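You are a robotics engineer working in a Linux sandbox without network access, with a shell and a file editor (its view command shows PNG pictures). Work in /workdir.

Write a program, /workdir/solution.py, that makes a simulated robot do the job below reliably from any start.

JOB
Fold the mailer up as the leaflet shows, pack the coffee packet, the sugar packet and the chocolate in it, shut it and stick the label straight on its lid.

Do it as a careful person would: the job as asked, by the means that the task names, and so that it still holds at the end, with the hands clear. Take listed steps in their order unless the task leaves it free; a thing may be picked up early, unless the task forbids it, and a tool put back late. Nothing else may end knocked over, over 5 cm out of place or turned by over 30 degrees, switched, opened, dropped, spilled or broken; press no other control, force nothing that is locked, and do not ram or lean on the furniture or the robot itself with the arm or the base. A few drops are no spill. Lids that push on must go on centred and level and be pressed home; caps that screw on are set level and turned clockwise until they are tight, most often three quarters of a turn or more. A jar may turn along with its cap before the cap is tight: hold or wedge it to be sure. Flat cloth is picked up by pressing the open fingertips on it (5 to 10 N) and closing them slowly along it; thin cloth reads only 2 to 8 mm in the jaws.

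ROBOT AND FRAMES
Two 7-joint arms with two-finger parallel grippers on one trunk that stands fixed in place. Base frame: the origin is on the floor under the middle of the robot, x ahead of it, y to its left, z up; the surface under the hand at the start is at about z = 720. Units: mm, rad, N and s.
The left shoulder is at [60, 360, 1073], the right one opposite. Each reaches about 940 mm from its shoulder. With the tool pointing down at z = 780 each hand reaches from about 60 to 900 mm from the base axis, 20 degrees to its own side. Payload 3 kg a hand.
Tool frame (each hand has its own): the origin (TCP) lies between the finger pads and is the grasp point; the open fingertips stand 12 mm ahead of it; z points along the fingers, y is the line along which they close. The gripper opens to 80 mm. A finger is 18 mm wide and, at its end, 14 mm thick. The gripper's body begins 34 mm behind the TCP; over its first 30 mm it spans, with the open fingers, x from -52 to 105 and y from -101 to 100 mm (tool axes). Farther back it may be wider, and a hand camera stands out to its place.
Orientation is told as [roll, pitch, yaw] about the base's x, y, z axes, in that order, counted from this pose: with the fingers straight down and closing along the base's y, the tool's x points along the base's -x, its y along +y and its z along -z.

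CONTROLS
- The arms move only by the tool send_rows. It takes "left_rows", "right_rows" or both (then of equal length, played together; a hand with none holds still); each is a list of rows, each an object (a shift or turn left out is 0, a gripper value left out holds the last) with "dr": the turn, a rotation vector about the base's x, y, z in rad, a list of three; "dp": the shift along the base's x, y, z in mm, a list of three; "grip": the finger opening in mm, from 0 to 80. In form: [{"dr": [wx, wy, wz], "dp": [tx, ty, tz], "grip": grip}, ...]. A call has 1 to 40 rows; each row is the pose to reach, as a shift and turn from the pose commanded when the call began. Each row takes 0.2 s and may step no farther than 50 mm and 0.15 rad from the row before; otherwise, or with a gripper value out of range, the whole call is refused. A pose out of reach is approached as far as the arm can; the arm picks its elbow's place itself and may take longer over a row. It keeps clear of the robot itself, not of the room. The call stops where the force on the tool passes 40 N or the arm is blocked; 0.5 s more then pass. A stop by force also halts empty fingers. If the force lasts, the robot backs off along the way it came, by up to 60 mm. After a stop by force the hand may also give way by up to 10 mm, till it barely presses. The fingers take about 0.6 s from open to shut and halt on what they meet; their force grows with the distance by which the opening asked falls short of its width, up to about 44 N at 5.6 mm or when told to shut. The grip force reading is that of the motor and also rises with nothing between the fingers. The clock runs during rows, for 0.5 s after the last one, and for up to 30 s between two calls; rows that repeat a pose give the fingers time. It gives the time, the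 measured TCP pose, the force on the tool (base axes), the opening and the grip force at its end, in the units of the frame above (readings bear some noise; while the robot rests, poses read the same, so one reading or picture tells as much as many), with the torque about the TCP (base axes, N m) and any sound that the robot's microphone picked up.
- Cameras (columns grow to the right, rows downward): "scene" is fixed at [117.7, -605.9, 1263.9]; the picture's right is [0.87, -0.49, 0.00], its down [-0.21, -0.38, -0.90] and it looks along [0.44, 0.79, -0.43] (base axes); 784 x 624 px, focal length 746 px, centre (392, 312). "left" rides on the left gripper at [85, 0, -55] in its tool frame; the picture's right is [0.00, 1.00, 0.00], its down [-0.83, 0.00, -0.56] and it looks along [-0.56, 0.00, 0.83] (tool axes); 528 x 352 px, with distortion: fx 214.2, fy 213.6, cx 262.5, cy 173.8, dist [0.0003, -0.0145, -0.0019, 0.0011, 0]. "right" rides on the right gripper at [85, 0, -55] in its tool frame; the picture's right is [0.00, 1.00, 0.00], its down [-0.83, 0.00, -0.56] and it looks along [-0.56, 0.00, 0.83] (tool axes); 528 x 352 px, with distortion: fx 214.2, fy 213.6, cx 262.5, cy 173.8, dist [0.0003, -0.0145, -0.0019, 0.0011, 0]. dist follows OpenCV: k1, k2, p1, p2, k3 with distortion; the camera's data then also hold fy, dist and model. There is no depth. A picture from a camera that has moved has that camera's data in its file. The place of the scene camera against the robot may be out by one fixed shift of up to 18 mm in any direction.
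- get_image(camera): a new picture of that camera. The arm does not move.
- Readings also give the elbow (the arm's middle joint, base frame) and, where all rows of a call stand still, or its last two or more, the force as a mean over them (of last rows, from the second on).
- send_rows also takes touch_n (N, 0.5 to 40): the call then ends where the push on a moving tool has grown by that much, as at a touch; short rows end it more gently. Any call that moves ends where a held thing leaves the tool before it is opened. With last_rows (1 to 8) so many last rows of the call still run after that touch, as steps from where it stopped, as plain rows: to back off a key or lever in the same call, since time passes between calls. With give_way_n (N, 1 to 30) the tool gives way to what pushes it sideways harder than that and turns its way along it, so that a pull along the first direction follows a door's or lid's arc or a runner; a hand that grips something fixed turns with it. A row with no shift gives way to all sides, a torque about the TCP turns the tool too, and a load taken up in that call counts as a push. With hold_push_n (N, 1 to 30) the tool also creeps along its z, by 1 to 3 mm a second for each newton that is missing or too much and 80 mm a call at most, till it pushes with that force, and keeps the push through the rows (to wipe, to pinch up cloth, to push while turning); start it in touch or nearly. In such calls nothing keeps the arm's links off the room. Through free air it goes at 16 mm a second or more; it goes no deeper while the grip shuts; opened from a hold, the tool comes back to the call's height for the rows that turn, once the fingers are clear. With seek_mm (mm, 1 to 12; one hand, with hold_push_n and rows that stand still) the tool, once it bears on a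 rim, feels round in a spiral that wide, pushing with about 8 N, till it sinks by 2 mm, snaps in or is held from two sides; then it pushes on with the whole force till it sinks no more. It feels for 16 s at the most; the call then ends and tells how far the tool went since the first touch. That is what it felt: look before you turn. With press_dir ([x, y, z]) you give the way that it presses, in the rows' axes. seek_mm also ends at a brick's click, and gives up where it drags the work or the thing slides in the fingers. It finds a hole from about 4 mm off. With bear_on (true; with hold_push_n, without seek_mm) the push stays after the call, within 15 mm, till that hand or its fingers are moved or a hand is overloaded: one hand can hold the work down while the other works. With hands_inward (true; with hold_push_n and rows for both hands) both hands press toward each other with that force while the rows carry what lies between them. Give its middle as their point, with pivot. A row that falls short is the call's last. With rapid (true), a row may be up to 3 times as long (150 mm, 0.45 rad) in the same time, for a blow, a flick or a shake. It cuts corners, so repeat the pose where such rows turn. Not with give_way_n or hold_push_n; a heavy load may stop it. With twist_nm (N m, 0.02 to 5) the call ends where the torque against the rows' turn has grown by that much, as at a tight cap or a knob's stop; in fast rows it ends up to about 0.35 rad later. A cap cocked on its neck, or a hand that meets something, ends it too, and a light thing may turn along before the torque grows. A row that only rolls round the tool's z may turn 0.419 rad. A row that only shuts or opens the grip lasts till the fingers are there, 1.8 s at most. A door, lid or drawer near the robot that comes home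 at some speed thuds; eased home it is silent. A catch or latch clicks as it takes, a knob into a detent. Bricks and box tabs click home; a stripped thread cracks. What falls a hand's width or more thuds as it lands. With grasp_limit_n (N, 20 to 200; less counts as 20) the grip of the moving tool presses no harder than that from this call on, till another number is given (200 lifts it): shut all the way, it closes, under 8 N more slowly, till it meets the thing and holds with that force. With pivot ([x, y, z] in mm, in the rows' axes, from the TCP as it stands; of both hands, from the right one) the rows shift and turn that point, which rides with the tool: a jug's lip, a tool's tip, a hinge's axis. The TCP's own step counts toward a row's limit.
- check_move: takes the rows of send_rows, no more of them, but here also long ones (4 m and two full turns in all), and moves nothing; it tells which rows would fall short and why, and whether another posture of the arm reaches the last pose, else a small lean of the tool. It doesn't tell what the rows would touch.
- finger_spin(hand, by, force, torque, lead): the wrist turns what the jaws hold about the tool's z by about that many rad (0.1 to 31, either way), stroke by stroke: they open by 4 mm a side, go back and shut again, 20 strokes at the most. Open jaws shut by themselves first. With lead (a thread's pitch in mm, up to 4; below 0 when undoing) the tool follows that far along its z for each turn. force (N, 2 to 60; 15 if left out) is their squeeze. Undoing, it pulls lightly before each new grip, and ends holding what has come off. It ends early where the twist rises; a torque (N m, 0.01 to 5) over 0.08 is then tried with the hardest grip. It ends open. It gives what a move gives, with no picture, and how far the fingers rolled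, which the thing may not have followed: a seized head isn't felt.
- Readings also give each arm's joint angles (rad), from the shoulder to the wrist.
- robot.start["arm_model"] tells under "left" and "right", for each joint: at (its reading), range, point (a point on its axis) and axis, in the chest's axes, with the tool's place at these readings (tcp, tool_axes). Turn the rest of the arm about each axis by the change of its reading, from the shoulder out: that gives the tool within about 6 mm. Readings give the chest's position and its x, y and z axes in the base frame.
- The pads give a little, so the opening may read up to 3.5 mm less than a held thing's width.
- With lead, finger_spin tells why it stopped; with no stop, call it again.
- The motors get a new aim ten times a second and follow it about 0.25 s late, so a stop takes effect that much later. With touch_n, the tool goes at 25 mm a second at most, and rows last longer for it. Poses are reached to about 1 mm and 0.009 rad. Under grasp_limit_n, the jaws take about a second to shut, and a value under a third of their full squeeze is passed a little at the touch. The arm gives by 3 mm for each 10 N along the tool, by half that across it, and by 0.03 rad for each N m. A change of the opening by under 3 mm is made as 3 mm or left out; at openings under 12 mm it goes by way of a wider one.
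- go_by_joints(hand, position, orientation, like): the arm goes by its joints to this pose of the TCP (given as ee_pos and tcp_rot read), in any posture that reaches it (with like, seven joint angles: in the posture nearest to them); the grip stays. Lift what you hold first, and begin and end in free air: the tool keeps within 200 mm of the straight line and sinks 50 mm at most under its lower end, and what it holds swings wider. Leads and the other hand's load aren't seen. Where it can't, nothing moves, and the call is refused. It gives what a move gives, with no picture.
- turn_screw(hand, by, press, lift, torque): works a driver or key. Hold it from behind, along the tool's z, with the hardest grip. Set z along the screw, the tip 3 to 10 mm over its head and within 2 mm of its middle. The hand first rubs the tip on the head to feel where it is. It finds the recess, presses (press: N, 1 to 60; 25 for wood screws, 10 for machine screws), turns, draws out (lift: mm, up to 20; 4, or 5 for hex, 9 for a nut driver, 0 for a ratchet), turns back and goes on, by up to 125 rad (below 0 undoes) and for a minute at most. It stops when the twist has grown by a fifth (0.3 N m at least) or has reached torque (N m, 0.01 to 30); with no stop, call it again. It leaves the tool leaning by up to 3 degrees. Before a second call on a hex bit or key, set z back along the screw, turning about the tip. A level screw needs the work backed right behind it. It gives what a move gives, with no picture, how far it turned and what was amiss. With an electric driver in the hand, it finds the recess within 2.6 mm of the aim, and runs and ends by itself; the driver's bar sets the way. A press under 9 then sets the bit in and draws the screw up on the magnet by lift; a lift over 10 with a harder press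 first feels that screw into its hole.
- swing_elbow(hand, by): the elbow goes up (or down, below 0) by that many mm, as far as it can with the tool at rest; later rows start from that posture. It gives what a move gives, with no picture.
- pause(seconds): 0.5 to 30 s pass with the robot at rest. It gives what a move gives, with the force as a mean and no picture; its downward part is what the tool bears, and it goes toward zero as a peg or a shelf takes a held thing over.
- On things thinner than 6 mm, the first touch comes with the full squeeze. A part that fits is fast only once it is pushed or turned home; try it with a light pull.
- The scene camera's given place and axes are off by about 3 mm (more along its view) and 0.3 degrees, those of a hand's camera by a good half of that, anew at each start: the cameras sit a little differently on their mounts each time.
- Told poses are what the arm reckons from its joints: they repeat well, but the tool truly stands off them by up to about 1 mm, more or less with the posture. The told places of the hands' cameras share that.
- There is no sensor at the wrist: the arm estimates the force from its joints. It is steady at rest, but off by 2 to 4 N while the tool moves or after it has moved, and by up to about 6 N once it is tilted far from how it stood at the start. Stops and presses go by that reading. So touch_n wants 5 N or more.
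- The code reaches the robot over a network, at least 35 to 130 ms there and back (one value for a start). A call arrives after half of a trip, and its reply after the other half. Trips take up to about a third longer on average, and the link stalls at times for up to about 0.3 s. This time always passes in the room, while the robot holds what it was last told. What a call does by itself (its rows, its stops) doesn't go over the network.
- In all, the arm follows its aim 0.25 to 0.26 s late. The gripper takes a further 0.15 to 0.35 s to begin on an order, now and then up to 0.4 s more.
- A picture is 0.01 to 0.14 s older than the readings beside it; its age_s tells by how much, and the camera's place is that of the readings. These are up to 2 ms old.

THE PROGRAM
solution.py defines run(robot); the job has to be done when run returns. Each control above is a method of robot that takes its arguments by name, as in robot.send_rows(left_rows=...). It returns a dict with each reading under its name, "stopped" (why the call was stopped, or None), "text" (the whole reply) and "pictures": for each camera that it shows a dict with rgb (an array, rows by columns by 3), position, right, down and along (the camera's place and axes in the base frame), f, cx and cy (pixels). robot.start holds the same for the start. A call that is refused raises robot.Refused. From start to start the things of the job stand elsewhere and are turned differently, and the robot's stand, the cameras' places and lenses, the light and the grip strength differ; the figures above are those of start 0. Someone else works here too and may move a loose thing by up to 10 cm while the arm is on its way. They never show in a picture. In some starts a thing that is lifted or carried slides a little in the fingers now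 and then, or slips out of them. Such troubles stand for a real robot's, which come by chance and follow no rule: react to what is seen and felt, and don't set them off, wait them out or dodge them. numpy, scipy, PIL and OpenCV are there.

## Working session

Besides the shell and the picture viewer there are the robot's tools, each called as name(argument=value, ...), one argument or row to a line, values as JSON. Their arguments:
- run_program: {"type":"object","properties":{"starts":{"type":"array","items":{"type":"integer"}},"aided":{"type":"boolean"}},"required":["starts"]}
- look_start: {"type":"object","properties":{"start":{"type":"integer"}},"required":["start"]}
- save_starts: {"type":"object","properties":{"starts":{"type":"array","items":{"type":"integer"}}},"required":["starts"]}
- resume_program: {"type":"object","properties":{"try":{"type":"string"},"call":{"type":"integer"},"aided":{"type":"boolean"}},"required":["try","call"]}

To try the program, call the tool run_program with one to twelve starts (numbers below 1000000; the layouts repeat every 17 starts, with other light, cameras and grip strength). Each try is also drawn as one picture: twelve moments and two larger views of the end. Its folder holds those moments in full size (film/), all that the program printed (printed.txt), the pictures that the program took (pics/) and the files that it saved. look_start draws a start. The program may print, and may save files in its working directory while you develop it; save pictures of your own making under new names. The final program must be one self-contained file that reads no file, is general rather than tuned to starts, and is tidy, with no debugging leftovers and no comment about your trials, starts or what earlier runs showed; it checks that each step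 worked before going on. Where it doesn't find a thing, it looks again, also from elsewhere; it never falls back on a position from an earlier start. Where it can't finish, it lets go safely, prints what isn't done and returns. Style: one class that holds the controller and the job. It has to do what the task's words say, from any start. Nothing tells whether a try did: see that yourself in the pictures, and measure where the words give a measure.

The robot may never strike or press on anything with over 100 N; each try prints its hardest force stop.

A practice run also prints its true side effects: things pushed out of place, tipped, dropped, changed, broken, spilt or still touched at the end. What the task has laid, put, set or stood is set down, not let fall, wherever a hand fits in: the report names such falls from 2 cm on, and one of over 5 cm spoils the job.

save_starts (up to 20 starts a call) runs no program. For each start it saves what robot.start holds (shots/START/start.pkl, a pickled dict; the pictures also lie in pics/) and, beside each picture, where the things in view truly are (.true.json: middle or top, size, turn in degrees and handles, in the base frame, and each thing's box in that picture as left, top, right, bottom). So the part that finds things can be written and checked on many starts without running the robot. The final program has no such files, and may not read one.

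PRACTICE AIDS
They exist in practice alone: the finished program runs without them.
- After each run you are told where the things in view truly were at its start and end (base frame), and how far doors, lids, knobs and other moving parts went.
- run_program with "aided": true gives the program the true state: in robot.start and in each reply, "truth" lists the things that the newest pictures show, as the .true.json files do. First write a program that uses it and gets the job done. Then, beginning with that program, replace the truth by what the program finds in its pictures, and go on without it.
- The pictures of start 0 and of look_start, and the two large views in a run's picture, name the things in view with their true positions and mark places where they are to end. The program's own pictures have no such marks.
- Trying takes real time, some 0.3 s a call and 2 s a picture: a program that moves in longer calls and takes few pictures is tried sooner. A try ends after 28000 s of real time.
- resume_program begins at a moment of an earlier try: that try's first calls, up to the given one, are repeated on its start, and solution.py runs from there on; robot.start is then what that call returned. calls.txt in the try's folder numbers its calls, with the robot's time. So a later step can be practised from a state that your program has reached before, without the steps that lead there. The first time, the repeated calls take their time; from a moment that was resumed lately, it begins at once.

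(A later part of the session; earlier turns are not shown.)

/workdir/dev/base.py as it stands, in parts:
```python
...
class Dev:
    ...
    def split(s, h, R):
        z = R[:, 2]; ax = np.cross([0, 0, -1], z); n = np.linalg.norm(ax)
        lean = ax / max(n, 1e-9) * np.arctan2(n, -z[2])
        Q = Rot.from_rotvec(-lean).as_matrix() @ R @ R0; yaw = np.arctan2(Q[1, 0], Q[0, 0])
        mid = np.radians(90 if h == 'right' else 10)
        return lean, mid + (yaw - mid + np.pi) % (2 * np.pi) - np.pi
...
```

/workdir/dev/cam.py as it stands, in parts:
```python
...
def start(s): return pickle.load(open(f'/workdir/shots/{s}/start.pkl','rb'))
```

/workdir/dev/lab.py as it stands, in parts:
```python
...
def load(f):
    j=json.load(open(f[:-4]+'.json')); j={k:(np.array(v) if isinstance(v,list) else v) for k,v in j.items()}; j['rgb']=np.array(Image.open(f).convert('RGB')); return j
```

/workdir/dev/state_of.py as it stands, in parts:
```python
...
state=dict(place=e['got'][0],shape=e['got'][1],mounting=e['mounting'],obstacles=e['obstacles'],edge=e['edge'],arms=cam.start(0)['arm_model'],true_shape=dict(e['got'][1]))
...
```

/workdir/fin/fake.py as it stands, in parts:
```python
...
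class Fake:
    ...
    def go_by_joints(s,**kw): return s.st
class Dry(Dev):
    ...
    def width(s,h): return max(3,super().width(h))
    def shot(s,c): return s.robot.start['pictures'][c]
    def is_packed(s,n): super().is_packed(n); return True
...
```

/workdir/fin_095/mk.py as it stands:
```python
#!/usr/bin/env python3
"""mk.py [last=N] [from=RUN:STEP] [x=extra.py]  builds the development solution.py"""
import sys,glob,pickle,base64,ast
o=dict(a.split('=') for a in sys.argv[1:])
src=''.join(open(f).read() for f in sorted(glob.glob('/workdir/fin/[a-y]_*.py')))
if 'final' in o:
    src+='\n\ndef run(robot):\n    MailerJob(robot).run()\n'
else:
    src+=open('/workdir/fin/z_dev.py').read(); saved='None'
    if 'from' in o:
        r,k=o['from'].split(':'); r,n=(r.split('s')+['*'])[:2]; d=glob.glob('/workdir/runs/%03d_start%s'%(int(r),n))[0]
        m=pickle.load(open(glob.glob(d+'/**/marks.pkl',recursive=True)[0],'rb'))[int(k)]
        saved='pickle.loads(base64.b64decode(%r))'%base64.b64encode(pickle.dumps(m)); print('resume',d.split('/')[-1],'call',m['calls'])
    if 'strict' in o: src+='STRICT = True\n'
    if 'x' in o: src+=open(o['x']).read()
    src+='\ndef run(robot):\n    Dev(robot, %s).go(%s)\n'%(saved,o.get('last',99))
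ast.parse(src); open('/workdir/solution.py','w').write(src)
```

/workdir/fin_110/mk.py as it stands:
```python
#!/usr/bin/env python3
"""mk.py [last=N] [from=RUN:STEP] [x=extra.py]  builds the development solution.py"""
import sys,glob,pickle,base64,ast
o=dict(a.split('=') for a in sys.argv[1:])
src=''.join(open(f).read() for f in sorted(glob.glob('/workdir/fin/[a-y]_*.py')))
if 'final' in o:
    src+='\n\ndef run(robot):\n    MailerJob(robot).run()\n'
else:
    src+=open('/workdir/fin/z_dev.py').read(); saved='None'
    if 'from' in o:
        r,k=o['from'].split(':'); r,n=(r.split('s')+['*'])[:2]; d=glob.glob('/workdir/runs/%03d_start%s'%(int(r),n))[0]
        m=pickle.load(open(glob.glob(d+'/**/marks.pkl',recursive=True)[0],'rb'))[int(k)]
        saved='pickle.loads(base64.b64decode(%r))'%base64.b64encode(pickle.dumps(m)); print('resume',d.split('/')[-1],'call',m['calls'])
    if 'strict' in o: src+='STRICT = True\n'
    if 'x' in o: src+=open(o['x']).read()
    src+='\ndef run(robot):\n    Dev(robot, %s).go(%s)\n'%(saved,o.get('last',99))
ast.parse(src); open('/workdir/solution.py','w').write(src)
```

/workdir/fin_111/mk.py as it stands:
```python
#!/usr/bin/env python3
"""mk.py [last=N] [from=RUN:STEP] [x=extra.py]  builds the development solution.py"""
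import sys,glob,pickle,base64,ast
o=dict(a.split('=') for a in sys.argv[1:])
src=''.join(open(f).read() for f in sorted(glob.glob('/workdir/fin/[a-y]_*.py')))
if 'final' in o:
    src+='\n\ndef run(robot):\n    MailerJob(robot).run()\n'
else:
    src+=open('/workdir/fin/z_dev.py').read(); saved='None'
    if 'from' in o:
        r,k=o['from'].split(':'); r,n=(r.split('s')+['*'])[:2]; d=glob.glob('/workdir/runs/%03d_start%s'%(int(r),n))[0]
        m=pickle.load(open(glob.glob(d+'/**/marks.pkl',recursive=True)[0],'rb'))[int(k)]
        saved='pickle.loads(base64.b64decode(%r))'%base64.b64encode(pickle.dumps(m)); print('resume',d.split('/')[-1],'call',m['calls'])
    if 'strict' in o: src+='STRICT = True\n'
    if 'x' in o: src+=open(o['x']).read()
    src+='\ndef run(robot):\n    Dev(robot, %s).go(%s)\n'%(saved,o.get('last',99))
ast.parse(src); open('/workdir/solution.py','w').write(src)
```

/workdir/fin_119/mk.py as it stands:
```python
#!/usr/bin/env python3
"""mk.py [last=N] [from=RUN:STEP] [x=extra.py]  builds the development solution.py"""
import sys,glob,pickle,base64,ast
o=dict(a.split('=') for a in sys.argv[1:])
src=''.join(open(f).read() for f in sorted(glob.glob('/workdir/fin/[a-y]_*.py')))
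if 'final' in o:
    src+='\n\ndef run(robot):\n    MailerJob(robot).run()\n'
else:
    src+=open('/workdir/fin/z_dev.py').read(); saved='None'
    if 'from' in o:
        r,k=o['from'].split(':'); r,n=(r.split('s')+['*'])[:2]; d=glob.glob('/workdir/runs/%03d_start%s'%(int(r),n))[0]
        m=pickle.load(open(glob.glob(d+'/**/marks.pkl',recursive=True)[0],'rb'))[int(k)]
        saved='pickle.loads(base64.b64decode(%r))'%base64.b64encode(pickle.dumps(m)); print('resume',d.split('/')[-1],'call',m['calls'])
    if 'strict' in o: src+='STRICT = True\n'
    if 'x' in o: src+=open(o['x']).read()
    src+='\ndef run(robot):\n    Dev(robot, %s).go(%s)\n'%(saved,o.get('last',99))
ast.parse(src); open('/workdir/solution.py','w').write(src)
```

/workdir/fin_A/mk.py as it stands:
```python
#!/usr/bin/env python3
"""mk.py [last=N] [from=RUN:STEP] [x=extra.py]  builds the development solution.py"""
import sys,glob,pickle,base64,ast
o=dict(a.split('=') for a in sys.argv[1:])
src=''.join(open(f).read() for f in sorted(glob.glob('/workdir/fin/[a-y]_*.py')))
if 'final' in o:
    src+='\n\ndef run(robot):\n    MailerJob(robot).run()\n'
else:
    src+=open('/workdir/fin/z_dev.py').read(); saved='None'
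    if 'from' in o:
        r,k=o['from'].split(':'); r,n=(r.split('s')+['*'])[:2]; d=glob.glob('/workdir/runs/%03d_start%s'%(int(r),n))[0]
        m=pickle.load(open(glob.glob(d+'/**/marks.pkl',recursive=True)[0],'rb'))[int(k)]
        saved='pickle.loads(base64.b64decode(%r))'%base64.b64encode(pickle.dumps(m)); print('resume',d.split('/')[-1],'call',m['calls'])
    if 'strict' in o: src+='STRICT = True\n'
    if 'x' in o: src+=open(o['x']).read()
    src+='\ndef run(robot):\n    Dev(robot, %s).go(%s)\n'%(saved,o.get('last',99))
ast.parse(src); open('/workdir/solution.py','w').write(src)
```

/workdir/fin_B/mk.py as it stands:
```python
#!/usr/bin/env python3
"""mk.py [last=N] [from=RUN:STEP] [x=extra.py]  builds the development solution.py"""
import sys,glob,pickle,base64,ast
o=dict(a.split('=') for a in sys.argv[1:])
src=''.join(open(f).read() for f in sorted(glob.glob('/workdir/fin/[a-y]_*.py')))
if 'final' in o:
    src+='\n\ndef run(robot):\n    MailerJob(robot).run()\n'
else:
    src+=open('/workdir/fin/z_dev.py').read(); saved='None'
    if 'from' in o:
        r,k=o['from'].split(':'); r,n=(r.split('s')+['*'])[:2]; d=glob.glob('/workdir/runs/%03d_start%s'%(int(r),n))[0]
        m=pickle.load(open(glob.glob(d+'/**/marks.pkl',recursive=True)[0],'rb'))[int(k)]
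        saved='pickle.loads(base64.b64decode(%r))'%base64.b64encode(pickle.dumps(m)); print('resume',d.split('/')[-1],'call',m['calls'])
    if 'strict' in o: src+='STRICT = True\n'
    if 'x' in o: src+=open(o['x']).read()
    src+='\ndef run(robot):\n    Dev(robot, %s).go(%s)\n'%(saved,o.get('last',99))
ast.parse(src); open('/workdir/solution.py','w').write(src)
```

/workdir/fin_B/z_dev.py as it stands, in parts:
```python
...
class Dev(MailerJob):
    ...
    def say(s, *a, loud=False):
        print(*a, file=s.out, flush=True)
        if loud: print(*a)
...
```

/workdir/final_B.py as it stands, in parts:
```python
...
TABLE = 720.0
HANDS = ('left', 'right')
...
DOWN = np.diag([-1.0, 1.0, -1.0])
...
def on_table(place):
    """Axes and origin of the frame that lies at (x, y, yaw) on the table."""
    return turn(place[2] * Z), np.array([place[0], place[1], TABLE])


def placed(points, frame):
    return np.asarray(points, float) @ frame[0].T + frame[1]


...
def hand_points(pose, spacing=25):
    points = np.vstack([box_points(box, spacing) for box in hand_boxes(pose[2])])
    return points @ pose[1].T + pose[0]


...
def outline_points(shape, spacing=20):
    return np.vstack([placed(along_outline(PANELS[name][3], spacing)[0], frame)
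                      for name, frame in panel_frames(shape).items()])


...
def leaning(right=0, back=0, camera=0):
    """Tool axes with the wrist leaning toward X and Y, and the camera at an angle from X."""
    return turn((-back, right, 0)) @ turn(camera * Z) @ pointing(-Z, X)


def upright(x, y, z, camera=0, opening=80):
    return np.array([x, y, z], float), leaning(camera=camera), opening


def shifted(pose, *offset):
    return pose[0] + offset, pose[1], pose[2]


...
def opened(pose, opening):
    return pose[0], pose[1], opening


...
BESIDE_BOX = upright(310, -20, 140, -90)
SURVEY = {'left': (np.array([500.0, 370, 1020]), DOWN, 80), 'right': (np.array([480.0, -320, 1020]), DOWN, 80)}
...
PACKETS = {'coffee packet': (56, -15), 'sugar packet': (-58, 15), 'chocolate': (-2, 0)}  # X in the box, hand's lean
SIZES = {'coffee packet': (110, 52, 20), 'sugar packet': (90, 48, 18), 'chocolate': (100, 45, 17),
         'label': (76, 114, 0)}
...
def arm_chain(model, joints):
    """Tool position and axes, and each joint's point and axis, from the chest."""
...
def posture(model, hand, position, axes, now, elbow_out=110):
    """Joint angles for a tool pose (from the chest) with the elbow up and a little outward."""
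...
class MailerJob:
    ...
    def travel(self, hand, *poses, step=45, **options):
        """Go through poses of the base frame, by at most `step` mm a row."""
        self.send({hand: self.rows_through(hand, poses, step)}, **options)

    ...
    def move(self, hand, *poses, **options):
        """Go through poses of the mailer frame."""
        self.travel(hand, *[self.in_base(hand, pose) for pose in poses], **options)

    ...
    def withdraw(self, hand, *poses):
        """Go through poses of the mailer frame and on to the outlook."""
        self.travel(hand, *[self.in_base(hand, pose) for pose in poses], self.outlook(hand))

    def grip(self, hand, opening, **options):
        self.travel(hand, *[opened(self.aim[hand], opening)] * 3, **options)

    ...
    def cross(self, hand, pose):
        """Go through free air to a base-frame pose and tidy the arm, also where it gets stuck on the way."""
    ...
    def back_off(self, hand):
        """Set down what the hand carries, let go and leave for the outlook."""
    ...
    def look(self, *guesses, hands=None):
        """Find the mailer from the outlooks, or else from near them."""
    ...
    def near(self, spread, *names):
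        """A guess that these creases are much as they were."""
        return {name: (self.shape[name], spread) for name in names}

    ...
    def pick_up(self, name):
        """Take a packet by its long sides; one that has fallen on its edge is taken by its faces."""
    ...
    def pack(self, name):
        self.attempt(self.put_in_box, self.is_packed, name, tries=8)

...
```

View /workdir/dev/inside_124.png

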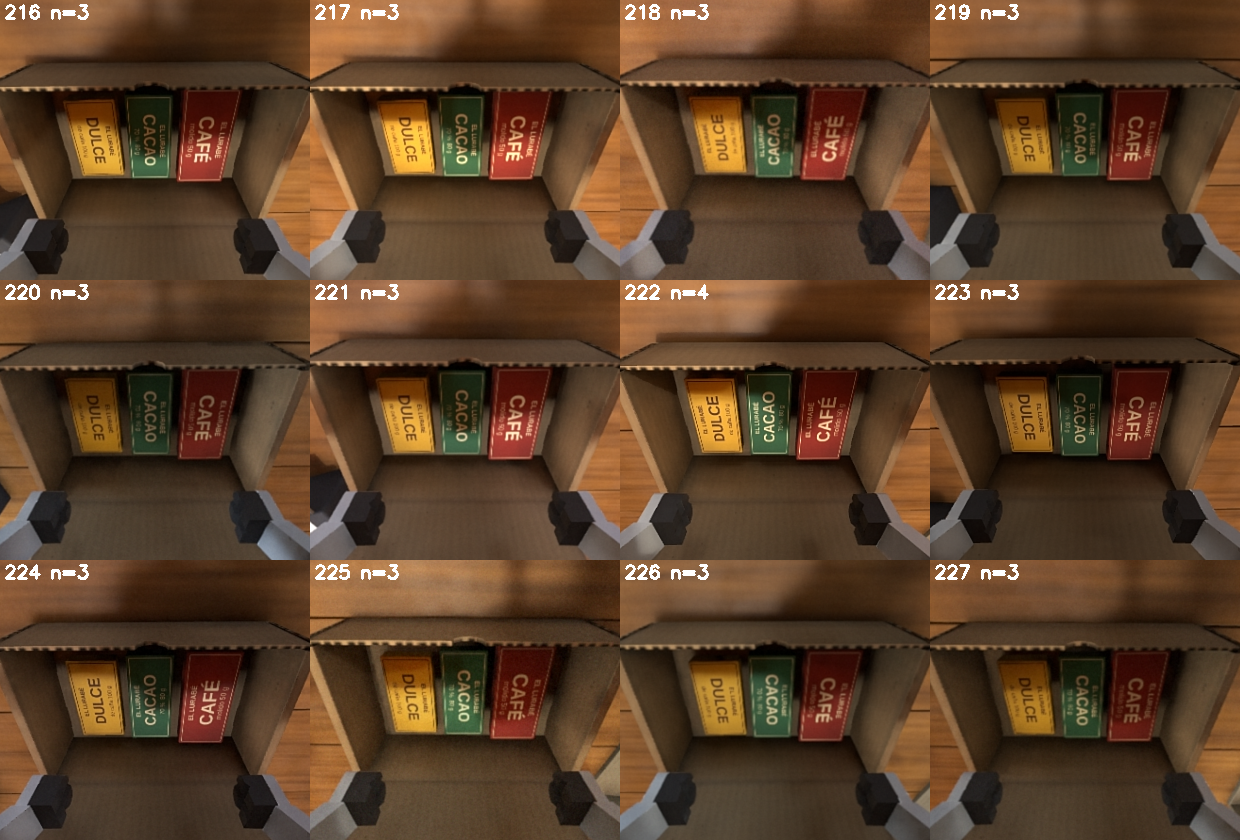

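View /workdir/dev/ends_124.png

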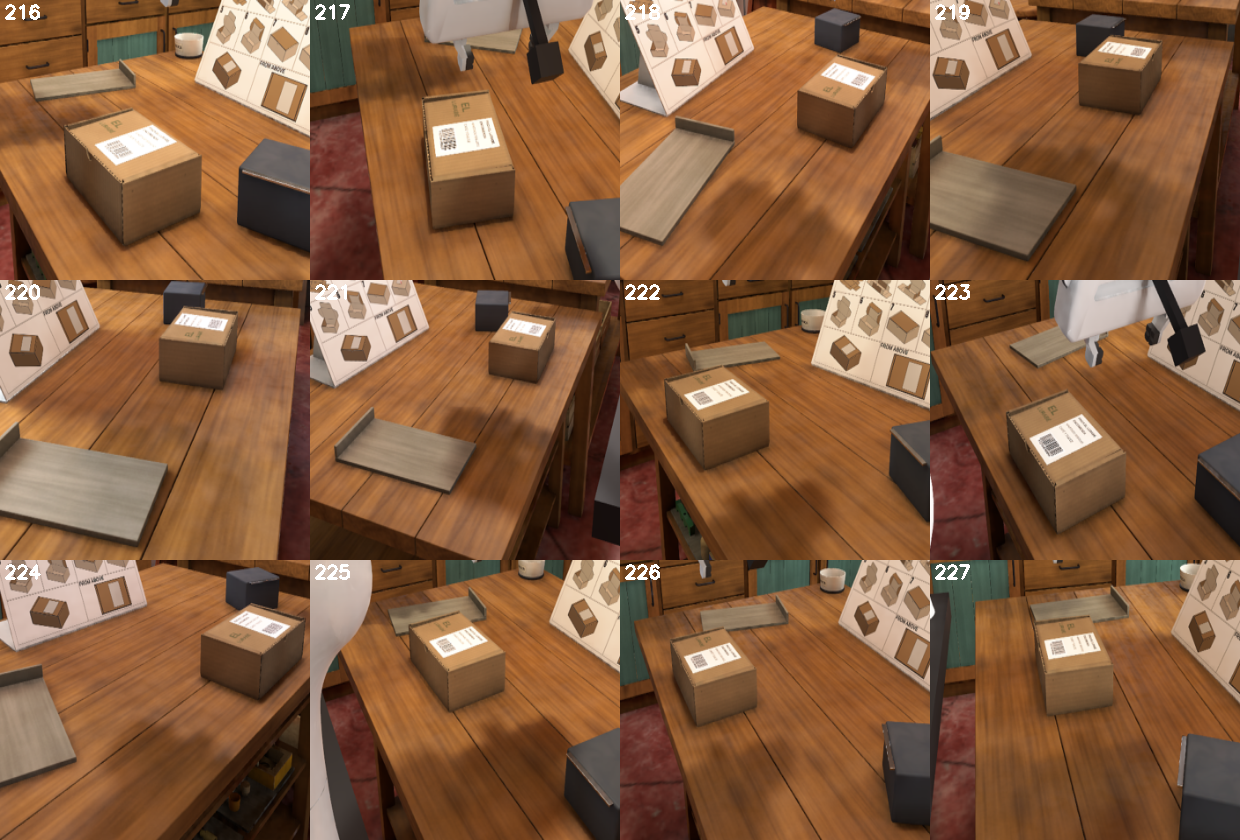

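```bash
cd /workdir/dev; export OMP_NUM_THREADS=1 OPENBLAS_NUM_THREADS=1; timeout 500 python replay.py 124_start217 2>&1 | cut -c1-170
```

```text
  find coffee packet [4] [726.9 397.2 748. ] 60.143679182871324
  find sugar packet [6] [653.5 444.5 746. ] 55.57379226930092
  find chocolate [7] [579.7 492.2 745. ] 59.42685157291891
  find label [8] [ 581.2 -308.9  795. ] 76.92082812717521
survey           [13, 14] [436.2  30.3 -97.5] q0.95 
survey           [15, 16] [435.4  29.8 -97.6] q0.95 
drag             [50, 51] [385.6  30.9 -91. ] q0.95 back=-0
get_under_wing   [72] [380.5  27.3 -91.9] q0.71 back=23 lid=6 LW=16
lid_is_raised    [88, 89] [377.   28.8 -91.9] q0.93 back=49 lid=2 LW=6
tow              [106, 107] [442.8  51.7 -90.4] q0.93 back=47 LW=6
raise_back_wall  [133] [430.2  52.9 -83.3] q0.85 back=132 lid=4 LW=7 LBE=-4 RBE=-2
raise_back_wall  [143] [412.7  50.3 -80. ] q0.87 back=123 lid=2 LW=7 LBE=-21 RBE=-1
back_wall_stands [166, 167] [403.5  48.3 -76.4] q0.91 back=92 lid=2 LW=7 LBE=-23 RBE=-24
blank_is_tipped  [172, 173] [431.1  55.  -76.4] q0.93 base=72 back=75 lift=5 lid=-3
front_wall_stand [190] [470.8  39.9 -90.5] q0.77 back=69 lid=0 LW=6 LBE=-9 RBE=-9
prepare          [196] [470.6  39.  -91. ] q0.77 back=74 lid=-1 LW=5 LBE=-10 LFE=1
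wing_is_back     [216] [471.1  38.8 -91.1] q0.78 back=87 lid=-2 LW=-53 LBE=-12
ears_are_folded  [242] [471.3  40.2 -91.1] q0.85 back=75 lid=-2 LBE=89 LFE=84
prepare          [258] [468.   91.1 -89.7] q0.73 back=73 lid=1 RW=2 RBE=-9 RFE=1
wing_is_back     [269] [469.6  90.6 -89. ] q0.65 back=86 lid=1 RW=-54 RBE=-10
ears_are_folded  [290] [469.2  90.5 -89.1] q0.66 back=75 lid=-2 RBE=89 RFE=86
prepare          [296] [468.3  91.4 -88.8] q0.66 back=76 lid=-2 RW=-53 RBE=89 RFE=85
flap_is_up       [308] [468.2  94.2 -87.7] q0.69 ROW=48 RWT=1 RIW=0 back=74 lid=-2 RBE=87 RFE=84
back_wall_is_squ [315] [467.3  93.8 -87.5] q0.73 back=88 lid=0 ROW=48 RBE=85
side_wall_is_loc [343] [466.8  92.7 -87.9] q0.69 back=88 lid=0 ROW=90 RWT=75 RIW=105 RBE=90 RFE=90
prepare          [359] [468.   97.1 -87.3] q0.81 back=91 lid=-2 LW=-59 LBE=92 LFE=87
flap_is_up       [374] [470.3  97.9 -87.2] q0.77 LOW=50 LWT=4 LIW=2 back=92 lid=-3 LBE=91 LFE=86
side_wall_is_loc [393] [468.  103.7 -86.4] q0.77 back=91 lid=-1 LOW=94 LWT=75 LIW=105 LBE=90 LFE=90
leave_open_box   [403, 404] [469.2   0.2 -89.6] q0.78 back=90 lid=-0 LW=-54 RW=-50
  find coffee packet [406] [728.4 397.4 748. ] 61.016424033418986
  find coffee packet [410] [729.6 398.8 748. ] 60.52237424716668
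put_in_box       [417] [467.7   0.2 -89.6] q0.75 back=88 lid=1
  packed coffee packet True
  find sugar packet [426] [654.8 445.2 746. ] 55.49703554318157
  find sugar packet [428] [654.6 445.  746. ] 55.48210559481503
put_in_box       [434] [467.6   0.3 -89.4] q0.75 back=88 lid=1
  packed sugar packet True
  find chocolate [444] [580.9 492.9 745. ] 59.56008332110305
  find chocolate [446] [579.9 491.8 745. ] 59.38932496483736
put_in_box       [452] [467.8   0.4 -89.5] q0.80 back=89 lid=1
  packed chocolate True
shut             [466, 467] [474.5 -45.8 -99.5] q0.84 back=90 lid=2 LW=-51 RW=-51
wing_is_in       [489] [473.1 -44.5 -99. ] q0.83 LW=89 back=90 lid=-1
wing_is_in       [508] [475.3 -47.  -98.9] q0.81 RW=92 back=90 lid=-1
tuck_is_bent     [525] [475.4 -45.  -98.6] q0.92 tuck=64 back=90 lid=1
lid_is_shut      [539, 540] [463.9 -41.  -98.6] q0.77 lid=93
  find label [543] [ 582.2 -307.3  795. ] 76.94824252529408
  find label [548] [ 582.7 -307.9  795. ] 77.25157404786329
lay_label        [557] [463.  -39.8 -99.3] q0.83 
label_on_lid     [587, 588] [463.7 -41.8 -98.2] q0.87 
label_on_lid     [589, 590] [463.5 -42.  -98.3] q0.87 
lid_is_shut      [605, 606] [463.6 -41.9 -98.2] q0.76 lid=93
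The mailer is folded, packed, shut and labelled.
```

```bash
cd /workdir/runs; cat > /tmp/seq.py <<'EOF'
import sys,glob
for d in sorted(glob.glob('/workdir/runs/%s_start*'%sys.argv[1])):
    L=[l.split() for l in open(d+'/calls.txt')]
    out=[];n=0
    for l in L:
        if l[3]=='send_rows': n+=1
        if l[3]=='get_image':
            out.append(str(n) if n else '.'); n=0
    print(d[-3:],' '.join(out).replace(' .','.'))
EOF
python /tmp/seq.py 124; sed -n 405,430p 124_start217/calls.txt
```

```text
216 1..... 1... 10. 12 8. 7. 12 6 9. 2. 11 6 9 15 12 9 15 5 10 2 17 12 11 16 8. 1 1 5 5 2 1 5 5 2 1 5 5 2. 11 13 12 8. 2 1 6 17... 13.
217 1..... 1... 10. 13 8. 7. 11 6 9. 2. 10 5 9 15 12 9 15 5 10 2 24 12 11 14 8. 1 1 5 5 2 1 5 5 2 1 5 5 2. 11 13 12 7. 2 1 6 15... 13.
218 1..... 1... 10. 13 8. 7. 11 6 9. 2. 10 6 9 15 12 9 15 12 11 2 18 12 11 16 8. 1 1 5 5 2 1 5 5 2 1 5 5 2. 11 13 12 7. 2 1 6 15... 13.
219 1..... 1... 10. 13 8. 7. 11 6 8. 2. 10 6 9 15 12 9 15 5 10 2 17 12 11 16 8. 1 1 5 5 2 1 5 5 2 1 5 5 2. 11 13 12 7. 2 1 6 15... 13.
220 1..... 1... 10. 13 8. 7. 12 6 9. 2. 10 6 9 15 12 9 15 5 11 2 16 12 11 16 8. 1 1 5 5 2 1 5 5 2 1 5 5 2. 11 13 12 7. 2 1 6 15... 13.
221 1..... 1... 10. 10. 12 8. 7. 12 6 9. 2. 11 5 9 15 12 9 15 5 10 2 19 12 11 16 8. 1 1 5 5 2 1 5 5 2 1 5 5 2. 11 13 12 8. 2 1 6 15... 13.
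222 1..... 1... 10. 12 8. 11 6 9. 2. 10 5 9 15 12 9 15 12 10 2 16 12 11 16 8. 1 1 5 5 2 1 5 5 2 1 11 2 1 5 5 2. 11 13 12 7. 2 1 6 15... 13.
223 1..... 1... 10. 10. 13 8. 12 6 9. 2. 11 6 9 15 12 9 15 5 10 2 19 12 11 16 8. 1 1 5 5 2 1 5 5 2 1 5 5 2. 11 13 12 8. 2 1 6 15... 13.
224 1..... 1... 10. 10. 12 8. 11 6 9. 2. 10 5 9 15 12 9 15 5 10 2 19 12 11 17 8. 1 1 5 5 2 1 5 5 2 1 5 5 2. 11 13 12 7. 2 1 6 15... 13.
225 1..... 1 1 1... 10. 13 8. 7. 11 6 8. 2. 11 6 9 15 12 9 15 12 10 5 2 16 12 10 6 16 8. 1 1 5 5 2 1 5 5 2 1 5 5 2. 11 13 12 8. 2 1 1 1 6 15... 13.
226 1..... 1... 10. 10. 13 8. 12 6 9. 2. 10 5 9 15 12 9 15 12 11 2 15 12 11 17 8. 1 1 5 5 2 1 5 5 2 1 5 5 2. 11 13 12 8. 2 1 6 15... 13.
227 1..... 1... 10. 12 8. 7. 11 6 8. 2. 11 5 9 16 12 9 15 12 10 2 16 12 10 18 8. 1 1 5 5 2 1 5 5 2 1 5 5 2. 11 13 12 7. 2 1 6 15... 13.
405 810.7 s send_rows
406 812.4 s send_rows
407 813.7 s send_rows
408 813.8 s get_image
409 815.8 s send_rows
410 818.6 s send_rows
411 819.7 s go_by_joints
412 822.0 s go_by_joints
413 826.4 s go_by_joints
414 827.5 s go_by_joints
415 828.6 s go_by_joints
416 828.7 s get_image
417 828.8 s get_image
418 832.8 s send_rows
419 834.9 s go_by_joints
420 836.3 s send_rows
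421 837.7 s send_rows
422 839.7 s send_rows
423 841.8 s send_rows
424 844.3 s go_by_joints
425 846.2 s go_by_joints
426 847.8 s go_by_joints
427 849.3 s go_by_joints
428 850.5 s send_rows
429 852.1 s send_rows
430 857.9 s send_rows
```

```bash
cd /workdir/runs; cat > /tmp/dur.py <<'EOF'
import sys,glob,numpy as np
A=[]
for d in sorted(glob.glob('/workdir/runs/12[04]_start*')):
    L=[l.split() for l in open(d+'/calls.txt')]; t=[float(l[1]) for l in L]; out=[]; np_=0
    for k,l in enumerate(L):
        if l[3]=='get_image': np_+=1
        if l[3]=='go_by_joints':
            dt=t[k]-t[k-1]; A.append(dt)
            if dt>2.9 and L[k-1][3]!='get_image': out.append('c%d(%.0fs):%.1f'%(k+1,t[k],dt))
    print(d[-12:],*out)
print(np.histogram(A,np.arange(0,8,0.5)))
EOF
python /tmp/dur.py; for s in 216 218 222; do echo $s; grep -n get_image 124_start$s/calls.txt | awk -F: '{print $1}' | tr '\n' ' '; echo; done
```

```text
120_start204 c32(58s):4.7 c57(102s):4.9 c71(126s):3.3 c80(142s):4.6 c136(256s):3.2 c544(1127s):4.2
120_start205 c33(58s):4.9 c38(67s):4.8 c74(149s):4.4 c92(185s):4.6 c119(256s):4.3 c235(524s):5.6 c271(597s):3.0 c300(647s):4.0
120_start206 c24(40s):5.0 c35(65s):5.8 c39(73s):4.4 c62(112s):4.8 c66(120s):4.6 c119(233s):4.5 c147(305s):4.3 c160(331s):3.7 c193(396s):3.8 c374(789s):4.0 c540(1142s):5.1
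120_start207 c32(58s):5.4 c37(67s):4.1 c59(105s):4.4 c63(113s):4.5 c115(226s):4.0 c143(299s):4.6 c186(386s):4.0 c353(760s):3.1 c422(874s):5.0
120_start208 c30(51s):5.0 c35(61s):5.7 c42(74s):3.8 c88(174s):3.8 c107(209s):5.2 c134(280s):4.0 c316(670s):3.6 c333(698s):4.2 c375(779s):3.1
120_start209 c41(68s):4.6 c65(109s):4.5 c70(118s):4.5 c78(133s):5.2 c109(205s):4.6 c127(238s):4.2 c155(309s):4.2 c201(399s):4.3 c273(579s):4.8 c310(650s):3.2 c330(686s):3.2 c551(1140s):4.2
120_start210 c32(54s):4.7 c37(65s):5.9 c44(78s):3.8 c90(177s):4.5 c108(212s):4.9 c136(284s):4.4 c181(377s):3.6 c303(660s):3.2
120_start211 c32(54s):4.1 c37(64s):4.6 c74(147s):4.4 c92(180s):4.6 c119(252s):4.2 c269(589s):3.3 c297(636s):3.0 c403(829s):3.8 c418(859s):4.4 c547(1123s):4.4 c609(1230s):3.6 c658(1293s):2.9
120_start212 c34(61s):5.0 c42(72s):3.3 c58(102s):4.1 c104(202s):4.2 c129(271s):4.1 c134(280s):3.9 c283(618s):3.3 c302(656s):3.2 c416(851s):4.7 c429(872s):4.2
120_start213 c33(55s):4.8 c38(64s):4.2 c46(78s):3.9 c107(206s):4.2 c135(277s):3.9 c183(369s):3.8 c204(430s):4.3 c237(494s):4.1 c295(628s):3.3 c513(1044s):4.8
120_start214 c33(58s):4.5 c38(67s):5.2 c89(179s):5.8 c116(249s):3.9 c233(517s):4.9 c507(1068s):4.0
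120_start215 c32(58s):4.1 c37(67s):4.3 c45(82s):4.4 c92(183s):4.5 c111(219s):4.2 c139(294s):4.5 c233(497s):3.8 c290(632s):3.2 c530(1114s):4.4
124_start216 c32(55s):5.0 c162(335s):4.0 c339(720s):4.3 c479(1017s):3.3 c517(1098s):4.4
124_start217 c32(51s):4.5 c37(60s):4.9 c104(197s):4.0 c132(268s):4.2 c146(296s):3.5 c177(357s):3.7 c343(716s):3.5 c413(826s):4.4 c460(939s):3.3 c481(1004s):4.7 c505(1044s):3.2 c527(1095s):4.5
124_start218 c32(51s):4.5 c37(61s):5.3 c45(76s):3.9 c92(172s):4.0 c110(205s):4.5 c135(271s):4.4 c144(291s):3.9 c231(476s):3.6 c292(613s):3.1 c428(840s):4.6 c534(1087s):5.2
124_start219 c32(53s):5.0 c36(61s):4.5 c114(231s):3.0 c500(1052s):4.1
124_start220 c31(53s):5.1 c35(61s):4.6 c104(202s):4.0 c132(274s):4.5 c145(300s):3.7 c178(364s):3.9 c274(597s):3.6 c294(634s):3.0
124_start221 c32(60s):4.9 c57(106s):5.4 c112(220s):3.2 c133(278s):3.3 c363(768s):4.5 c532(1131s):4.6
124_start222 c33(54s):4.4 c38(64s):4.7 c74(145s):4.1 c92(178s):4.5 c120(250s):4.3 c234(515s):4.5 c269(586s):3.3 c288(622s):3.3 c408(838s):4.4
124_start223 c33(60s):5.2 c37(67s):4.1 c59(106s):4.6 c63(114s):4.1 c116(230s):4.2 c144(303s):4.0 c189(393s):4.0 c234(494s):3.9 c359(769s):3.7 c532(1140s):4.7
124_start224 c32(54s):4.5 c37(62s):4.1 c59(100s):5.1 c63(108s):4.4 c114(218s):4.0 c142(289s):4.4 c185(372s):3.8 c230(469s):3.6 c354(736s):3.3 c423(850s):6.1
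124_start225 c35(52s):4.9 c40(61s):4.7 c47(74s):3.9 c76(144s):4.2 c97(180s):4.1 c115(215s):4.1 c142(285s):4.1 c316(656s):3.7 c333(684s):4.2 c373(759s):3.2
124_start226 c33(55s):4.1 c57(96s):5.1 c62(105s):4.5 c69(120s):4.8 c101(192s):4.1 c120(227s):4.2 c148(300s):4.5 c191(382s):4.4 c265(561s):4.5 c301(631s):3.0 c320(666s):3.0 c542(1100s):4.4
124_start227 c30(49s):5.1 c35(59s):5.5 c42(72s):3.6 c88(170s):4.0 c107(205s):4.8 c134(275s):4.2 c179(367s):5.1 c304(654s):3.6
(array([   0,   99,  843, 1517,  444,   49,   29,   32,   72,   54,   20,
          6,    1,    0,    0]), array([0. , 0.5, 1. , 1.5, 2. , 2.5, 3. , 3.5, 4. , 4.5, 5. , 5.5, 6. ,
       6.5, 7. , 7.5]))
216
2 3 4 5 6 7 11 12 13 14 36 37 52 67 68 82 83 101 108 121 122 126 127 141 148 166 190 205 215 236 242 254 258 278 297 310 329 343 344 346 351 357 363 366 369 375 381 384 387 393 399 404 405 421 439 456 468 469 472 476 487 521 522 523 524 539 540 
218
2 3 4 5 6 7 11 12 13 14 41 42 61 73 74 88 89 114 121 139 140 148 149 163 170 183 202 217 235 260 275 288 293 314 329 342 361 371 372 374 378 384 390 393 395 401 407 410 412 418 424 432 433 449 467 484 494 495 498 503 510 538 539 540 541 556 557 
222
2 3 4 5 6 7 12 13 14 15 42 43 58 70 71 96 103 124 125 128 129 142 148 164 187 202 215 238 253 265 270 289 304 317 336 346 347 349 353 359 365 368 370 376 382 385 388 402 405 412 418 424 429 430 446 464 481 491 492 495 499 507 531 532 533 534 549 550 
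```

```bash
cd /workdir; sed -n 388,408p runs/124_start217/calls.txt; cat dev/state_of.py; ls /tmp/replay_124*
```

```text
388 786.0 s send_rows
389 787.1 s send_rows
390 788.3 s send_rows
391 788.4 s get_image
392 790.4 s send_rows
393 791.8 s send_rows
394 791.9 s get_image
395 794.2 s send_rows
396 794.4 s get_image
397 795.7 s send_rows
398 798.4 s send_rows
399 800.0 s send_rows
400 801.1 s send_rows
401 803.1 s send_rows
402 803.3 s get_image
403 806.5 s send_rows
404 809.3 s send_rows
405 810.7 s send_rows
406 812.4 s send_rows
407 813.7 s send_rows
408 813.8 s get_image
# state_of.py RUNDIR NAME [nth] : writes marks for resuming a final build's try right after that look
import sys,pickle,glob,os,numpy as np; sys.path.insert(0,'/workdir/dev'); import cam
run,name=sys.argv[1:3]; nth=int(sys.argv[3]) if len(sys.argv)>3 else 0; d='/workdir/runs/'+run
e=[e for e in pickle.load(open('/tmp/replay_%s.pkl'%run,'rb')) if e['name']==name][nth]
nums=sorted(int(os.path.basename(f)[:3]) for f in glob.glob(d+'/pics/*.png') if not os.path.basename(f).startswith('000'))
calls=[int(l.split()[0]) for l in open(d+'/calls.txt') if 'get_image' in l]; assert len(nums)==len(calls),(len(nums),len(calls))
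call=calls[nums.index(e['pics'][-1])]
state=dict(place=e['got'][0],shape=e['got'][1],mounting=e['mounting'],obstacles=e['obstacles'],edge=e['edge'],arms=cam.start(0)['arm_model'],true_shape=dict(e['got'][1]))
f=d+'/marks.pkl'; M=pickle.load(open(f,'rb')) if os.path.exists(f) else {}
step=int(sys.argv[4]) if len(sys.argv)>4 else 9
M[step]=dict(step=step,calls=call,state=state); pickle.dump(M,open(f,'wb')); print('call',call,'step',step)
/tmp/replay_124_start217.pkl
```

```bash
cd /workdir/dev; export OMP_NUM_THREADS=1; python state_of.py 124_start217 put_in_box 1 8; python - <<'EOF'
import pickle
f='/workdir/runs/124_start217/marks.pkl'; M=pickle.load(open(f,'rb')); M[8]['calls']=400; pickle.dump(M,open(f,'wb'))
EOF
cat > x8.py <<'EOF'
def where(self,tag):
    self.T={}; cv2.imwrite('see_%s.png'%tag,self.shot('scene')['rgb'][:,:,::-1])
    self.say(tag,'t%.1f'%self.state['time'],self.pose('left')[0],'w%.1f'%self.width('left'),*['%s %s %s'%(n[-9:],np.array(self.T[n]['centre']),self.T[n].get('yaw','')) for n in ('mailer front wall','mailer back wall') if n in self.T],(self.state.get('stopped') or '')[:60],loud=True)
def exp(self):
    name='chocolate'; self.carrier='left'; (_, width, height), (x, lean) = SIZES[name], PACKETS[name]; z=43.5
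    pose = np.array([x, -4, z]), leaning(lean, 0, -90), None
    self.move('left', (BESIDE_BOX[0], pose[1], None))
    self.look(self.near(6, 'back', 'lid'), hands=['right'])
    self.move('left', shifted(pose, 0, -8, 125 - z), shifted(pose, 0, 0, 50))
    self.move('left', pose, step=5, touch_n=8)
    self.grip('left', self.width('left') + 7); self.carrier=None
    self.move('left', opened(shifted(pose, 0, -8, 125 - z), None))
    self.is_packed(name); where(self,'a')
    self.withdraw('left'); where(self,'b')
    hand='left'; position, axes, _ = self.aim[hand]
    now = np.array(self.state[f'{hand}_joint angles'])
    roomy = posture(self.arms[hand], hand, position - self.state['chest position'], axes, now)
    orientation = Rotation.from_matrix(axes @ DOWN).as_euler('xyz').tolist()
    print('now',now.tolist())
    for k,joints in enumerate(np.linspace(now, roomy, int(np.abs(roomy - now).max() / 0.6 + 0.6) + 1)[1:]):
        t=self.state['time']
        self.state = self.robot.go_by_joints(hand=hand, position=position.tolist(), orientation=orientation, like=joints.tolist())
        print(' like',joints.round(2).tolist(),'\n  got',self.state['left_joint angles'],'%.1fs'%(self.state['time']-t),self.state['text'][:200].split('time')[0]); where(self,'c%d'%k)
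Dev.steps=lambda s:[('x',lambda:exp(s))]*9
EOF
cd ../fin; ./mk.py from=124s217:8 x=../dev/x8.py last=8
```

```text
call 385 step 8
resume 124_start217 call 400
```

resume_program(
  try="124_start217",
  call=400,
  aided=true,
)

```text
start 217: the program ran to its end; ended at 829 s after 23 calls; force stops 0; side effects: none; picture: runs/125_start217/film.png
truly, at the start (base frame, mm): mailer middle [437.0, 31.0, 721.0], turned -98.0 degrees; coffee packet middle [730.0, 400.0, 738.0], turned 61.0 degrees; mailer inside top [441.0, 30.0, 723.0], turned -98.0 degrees; sugar packet middle [656.0, 447.0, 737.0], turned 56.0 degrees; chocolate middle [582.0, 494.0, 736.0], turned 60.0 degrees; label middle [584.0, -307.0, 795.0], turned -103.0 degrees; mailer right lid wing middle [629.0, -120.0, 721.0], turned to 0.0 degrees (shut 90.0, open 0.0); mailer right back ear middle [522.0, -118.0, 721.0], turned to 0.0 degrees (shut 90.0, open 0.0); label feeder middle [610.0, -312.0, 757.0], turned -103.0 degrees; mailer lid middle [644.0, 3.0, 721.0], turned to 0.0 degrees (shut 90.0, open 0.0); mailer back wall middle [541.0, 17.0, 721.0], turned to -0.0 degrees (shut 90.0, open 0.0); mailer tuck flap middle [744.0, -10.0, 721.0], turned to -0.0 degrees (shut 90.0, open 0.0); order board middle [650.0, 451.0, 735.0], turned 58.0 degrees; mailer right outer wall middle [418.0, -113.0, 721.0], turned to 0.0 degrees (shut 90.0, open 0.0); mailer right wall top middle [413.0, -152.0, 721.0], turned to 0.0 degrees (shut 90.0, open 0.0); mailer right inner wall middle [407.0, -191.0, 721.0], turned to 0.0 degrees (shut 90.0, open 0.0)
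truly, at the end (base frame, mm): mailer middle [470.0, 1.0, 721.0], turned -90.0 degrees; coffee packet middle [472.0, 57.0, 733.0], turned 1.0 degrees; mailer inside top [474.0, 1.0, 723.0], turned -90.0 degrees; sugar packet middle [475.0, -57.0, 732.0], turned 2.0 degrees; chocolate middle [474.0, -1.0, 731.0], turned 0.0 degrees; label middle [584.0, -307.0, 795.0], turned -103.0 degrees; mailer left lid wing middle [562.0, 116.0, 863.0], turned to -52.2 degrees (shut 90.0, open 0.0); mailer right lid wing middle [563.0, -112.0, 863.0], turned to -52.0 degrees (shut 90.0, open 0.0); mailer tuck flap middle [542.0, 2.0, 962.0], turned to 0.4 degrees (shut 90.0, open 0.0); mailer left wall top middle [470.0, 107.0, 795.0], turned to 80.0 degrees (shut 90.0, open 0.0); mailer right wall top middle [471.0, -104.0, 795.0], turned to 79.6 degrees (shut 90.0, open 0.0); mailer lid middle [541.0, 2.0, 862.0], turned to -0.1 degrees (shut 90.0, open 0.0); mailer left outer wall middle [470.0, 110.0, 758.0], turned to 89.7 degrees (shut 90.0, open 0.0); mailer left inner wall middle [470.0, 103.0, 760.0], turned to 99.3 degrees (shut 90.0, open 0.0); mailer right outer wall middle [471.0, -107.0, 758.0], turned to 89.7 degrees (shut 90.0, open 0.0); mailer right inner wall middle [471.0, -100.0, 760.0], turned to 99.8 degrees (shut 90.0, open 0.0)
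truly, parts that move: mailer right lid wing turns from 90 (shut) to 0 (open) degrees: 0 at the start, -94.6 to 0 on the way, -52 at the end; mailer right back ear turns from 90 (shut) to 0 (open) degrees: 0 at the start, -49.4 to 150.6 on the way, 89.6 at the end; mailer lid turns from 90 (shut) to 0 (open) degrees: 0 at the start, -0.8 to 9.5 on the way, -0.1 at the end; mailer back wall turns from 90 (shut) to 0 (open) degrees: -0 at the start, -1.2 to 153.4 on the way, 89.3 at the end; mailer tuck flap turns from 90 (shut) to 0 (open) degrees: -0 at the start, -0 to 0.4 on the way, 0.4 at the end; mailer right outer wall turns from 90 (shut) to 0 (open) degrees: 0 at the start, 0 to 90.3 on the way, 89.7 at the end; mailer right wall top turns from 90 (shut) to 0 (open) degrees: 0 at the start, -0.3 to 99.4 on the way, 79.6 at the end; mailer right inner wall turns from 90 (shut) to 0 (open) degrees: 0 at the start, -0.2 to 117.1 on the way, 99.8 at the end
a t816.3 [445.3 311.  890.3] w79.7 
b t819.3 [ 457.4  214.4 1010.4] w79.7 
now [-1.562, 1.119, 1.868, 2.564, -0.901, 1.084, -0.621]
 like [-1.04, 0.8, 1.33, 2.58, -0.73, 1.02, -0.74] 
  got [-1.534, 1.196, 1.857, 2.555, -0.96, 1.141, -0.578] 1.2s 
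c0 t820.5 [ 458.   214.8 1010. ] w79.7 
 like [-0.51, 0.48, 0.79, 2.59, -0.56, 0.95, -0.87] 
  got [0.396, -0.332, -0.129, 2.623, 0.361, 0.789, -1.548] 4.6s 
c1 t825.1 [ 457.6  214.4 1010.4] w79.7 
 like [0.02, 0.16, 0.26, 2.61, -0.4, 0.88, -0.99] 
  got [0.634, -0.354, -0.368, 2.628, 0.244, 0.766, -1.461] 1.3s 
c2 t826.4 [ 457.5  214.5 1010.5] w79.7 
 like [0.54, -0.15, -0.28, 2.62, -0.23, 0.82, -1.11] 
  got [0.871, -0.401, -0.611, 2.634, 0.096, 0.75, -1.349] 1.3s 
c3 t827.7 [ 457.7  215.  1010.3] w79.7 
 like [1.07, -0.47, -0.82, 2.63, -0.06, 0.75, -1.24] 
  got [1.045, -0.464, -0.792, 2.634, -0.037, 0.749, -1.251] 1.2s 
c4 t828.9 [ 457.5  214.1 1010.5] w79.7 
DONE
```

```bash
cd /workdir; ls runs | tail -3; cmp solution.py final_B.py; diff -rq fin fin_B
```

```text
124_start226
124_start227
125_start217
solution.py final_B.py differ: byte 82893, line 1626
Files fin/fake.py and fin_B/fake.py differ
```

```bash
cd /workdir; cp final_B.py solution.py; export OMP_NUM_THREADS=1 OPENBLAS_NUM_THREADS=1; cat > /tmp/sw.py <<'EOF'
import sys; sys.path.insert(0,'/workdir/dev'); import cam
exec(open('/workdir/final_B.py').read())
from scipy.spatial import cKDTree
np.set_printoptions(suppress=True,precision=1,linewidth=200)
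M=cam.start(0)['arm_model']['left']; chest=np.array(cam.start(0)['chest position'])
a=np.array([-1.534, 1.196, 1.857, 2.555, -0.96, 1.141, -0.578]); b=np.array([0.396, -0.332, -0.129, 2.623, 0.361, 0.789, -1.548])
shape={'front':90,'back':89,'left wing':-52,'right wing':-52,**{h+n:v for h in HANDS for n,v in ((' outer wall',90),(' wall top',80),(' inner wall',100),(' back ear',90),(' front ear',90))}}
P=placed(outline_points(shape,4),on_table((470,1,-90))); T=cKDTree(P)
for s in np.linspace(0,1,11):
    p,R,*_=arm_chain(M,a+(b-a)*s); p=p+chest; H=hand_points((p,R,80),6); d,i=T.query(H)
    print('%.1f'%s,p,R[:,2]*100,'gap %.0f'%d.min(),P[i[d.argmin()]])
EOF
python /tmp/sw.py; cat runs/125_start217/calls.txt | tail -24; sed -n 408,417p runs/124_start217/calls.txt
```

```text
0.0 [ 457.8  214.7 1009.9] [  0.4 -30.9 -95.1] gap 117 [543.5  92.5 978.5]
0.1 [408.9 177.1 929.6] [-25.7 -21.6 -94.2] gap 54 [542.6  97.7 927.1]
0.2 [362.2 169.9 866.5] [-44.4  -9.3 -89.1] gap 56 [403.  109.3 794.4]
0.3 [329.6 184.4 822.4] [-55.5   1.9 -83.2] gap 24 [426.3 109.3 794.4]
0.4 [316.9 209.4 797.7] [-60.2   9.9 -79.3] gap 45 [543.4  92.5 974.5]
0.5 [324.5 234.8 792.5] [-59.5  14.  -79.1] gap 55 [543.3  92.5 966.6]
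0.6 [348.1 252.4 806.1] [-54.1  14.2 -82.9] gap 70 [543.5  92.5 978.5]
0.7 [380.7 257.7 837.7] [-44.   10.3 -89.2] gap 95 [543.5  92.5 978.5]
0.8 [414.1 250.4 885.1] [-30.1   1.7 -95.3] gap 104 [589.7 134.9 898.3]
0.9 [441.1 234.  944.5] [-14.3 -12.1 -98.2] gap 107 [578.3 125.9 903.9]
1.0 [ 457.6  214.5 1010.4] [  0.7 -30.4 -95.3] gap 117 [543.5  92.5 978.5]
400 801.1 s send_rows
401 803.2 s send_rows
402 803.3 s get_image
403 803.9 s get_image
404 806.9 s send_rows
405 809.7 s send_rows
406 811.9 s send_rows
407 812.9 s send_rows
408 814.1 s send_rows
409 814.2 s get_image
410 816.3 s send_rows
411 816.4 s get_image
412 819.3 s send_rows
413 819.4 s get_image
414 820.5 s go_by_joints
415 820.6 s get_image
416 825.1 s go_by_joints
417 825.2 s get_image
418 826.4 s go_by_joints
419 826.5 s get_image
420 827.7 s go_by_joints
421 827.8 s get_image
422 828.9 s go_by_joints
423 829.0 s get_image
408 813.8 s get_image
409 815.8 s send_rows
410 818.6 s send_rows
411 819.7 s go_by_joints
412 822.0 s go_by_joints
413 826.4 s go_by_joints
414 827.5 s go_by_joints
415 828.6 s go_by_joints
416 828.7 s get_image
417 828.8 s get_image
```

```bash
cd /workdir/dev; cat > x9.py <<'EOF'
def where(self,tag):
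    self.T={}; cv2.imwrite('see_%s.png'%tag,self.shot('scene')['rgb'][:,:,::-1]); self.shot('left')
    self.say(tag,'t%.1f'%self.state['time'],self.pose('left')[0],*['%s %s %s'%(n[-9:],np.array(self.T[n]['centre']),self.T[n].get('yaw','')) for n in ('mailer front wall','order board','chocolate') if n in self.T],loud=True)
_pc=Dev.pull_clear
def pc(self,*a):
    where(self,'before%d'%self.robot.calls); _pc(self,*a); where(self,'after%d'%self.robot.calls)
Dev.pull_clear=pc
def exp(self):
    name='chocolate'; self.carrier='left'
    p,R,_=self.aim['left']; row=np.array([-0.844,0.536,0]); q=p+15*row; q[2]=TABLE+46
    self.travel('left',(q+40*Z,R,None)); self.travel('left',(q,R,None),step=5,touch_n=8); self.grip('left',self.width('left')+7); self.carrier=None
    self.travel('left',(q+120*Z,R,None)); where(self,'a')
    for k in range(3):
        try: self.pick_up(name); break
        except RuntimeError as e: self.say(e,loud=True); self.back_off('left')
    where(self,'b')
    pose=upright(157,-10,47,-90,None)
    self.move('left',opened(BESIDE_BOX,None),shifted(pose,0,0,90)); self.move('left',pose,step=5,touch_n=8); self.grip('left',self.width('left')+7); self.carrier=None
    self.move('left',shifted(pose,0,0,90),BESIDE_BOX); where(self,'c')
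    self.pack(name); where(self,'d')
    self.cross('left',SURVEY['left']); self.withdraw('left'); self.look({}); where(self,'e')
Dev.steps=lambda s:[('x',lambda:exp(s))]*9
EOF
cd ../fin; ./mk.py from=124s217:8 x=../dev/x9.py last=8
```

```text
resume 124_start217 call 400
```

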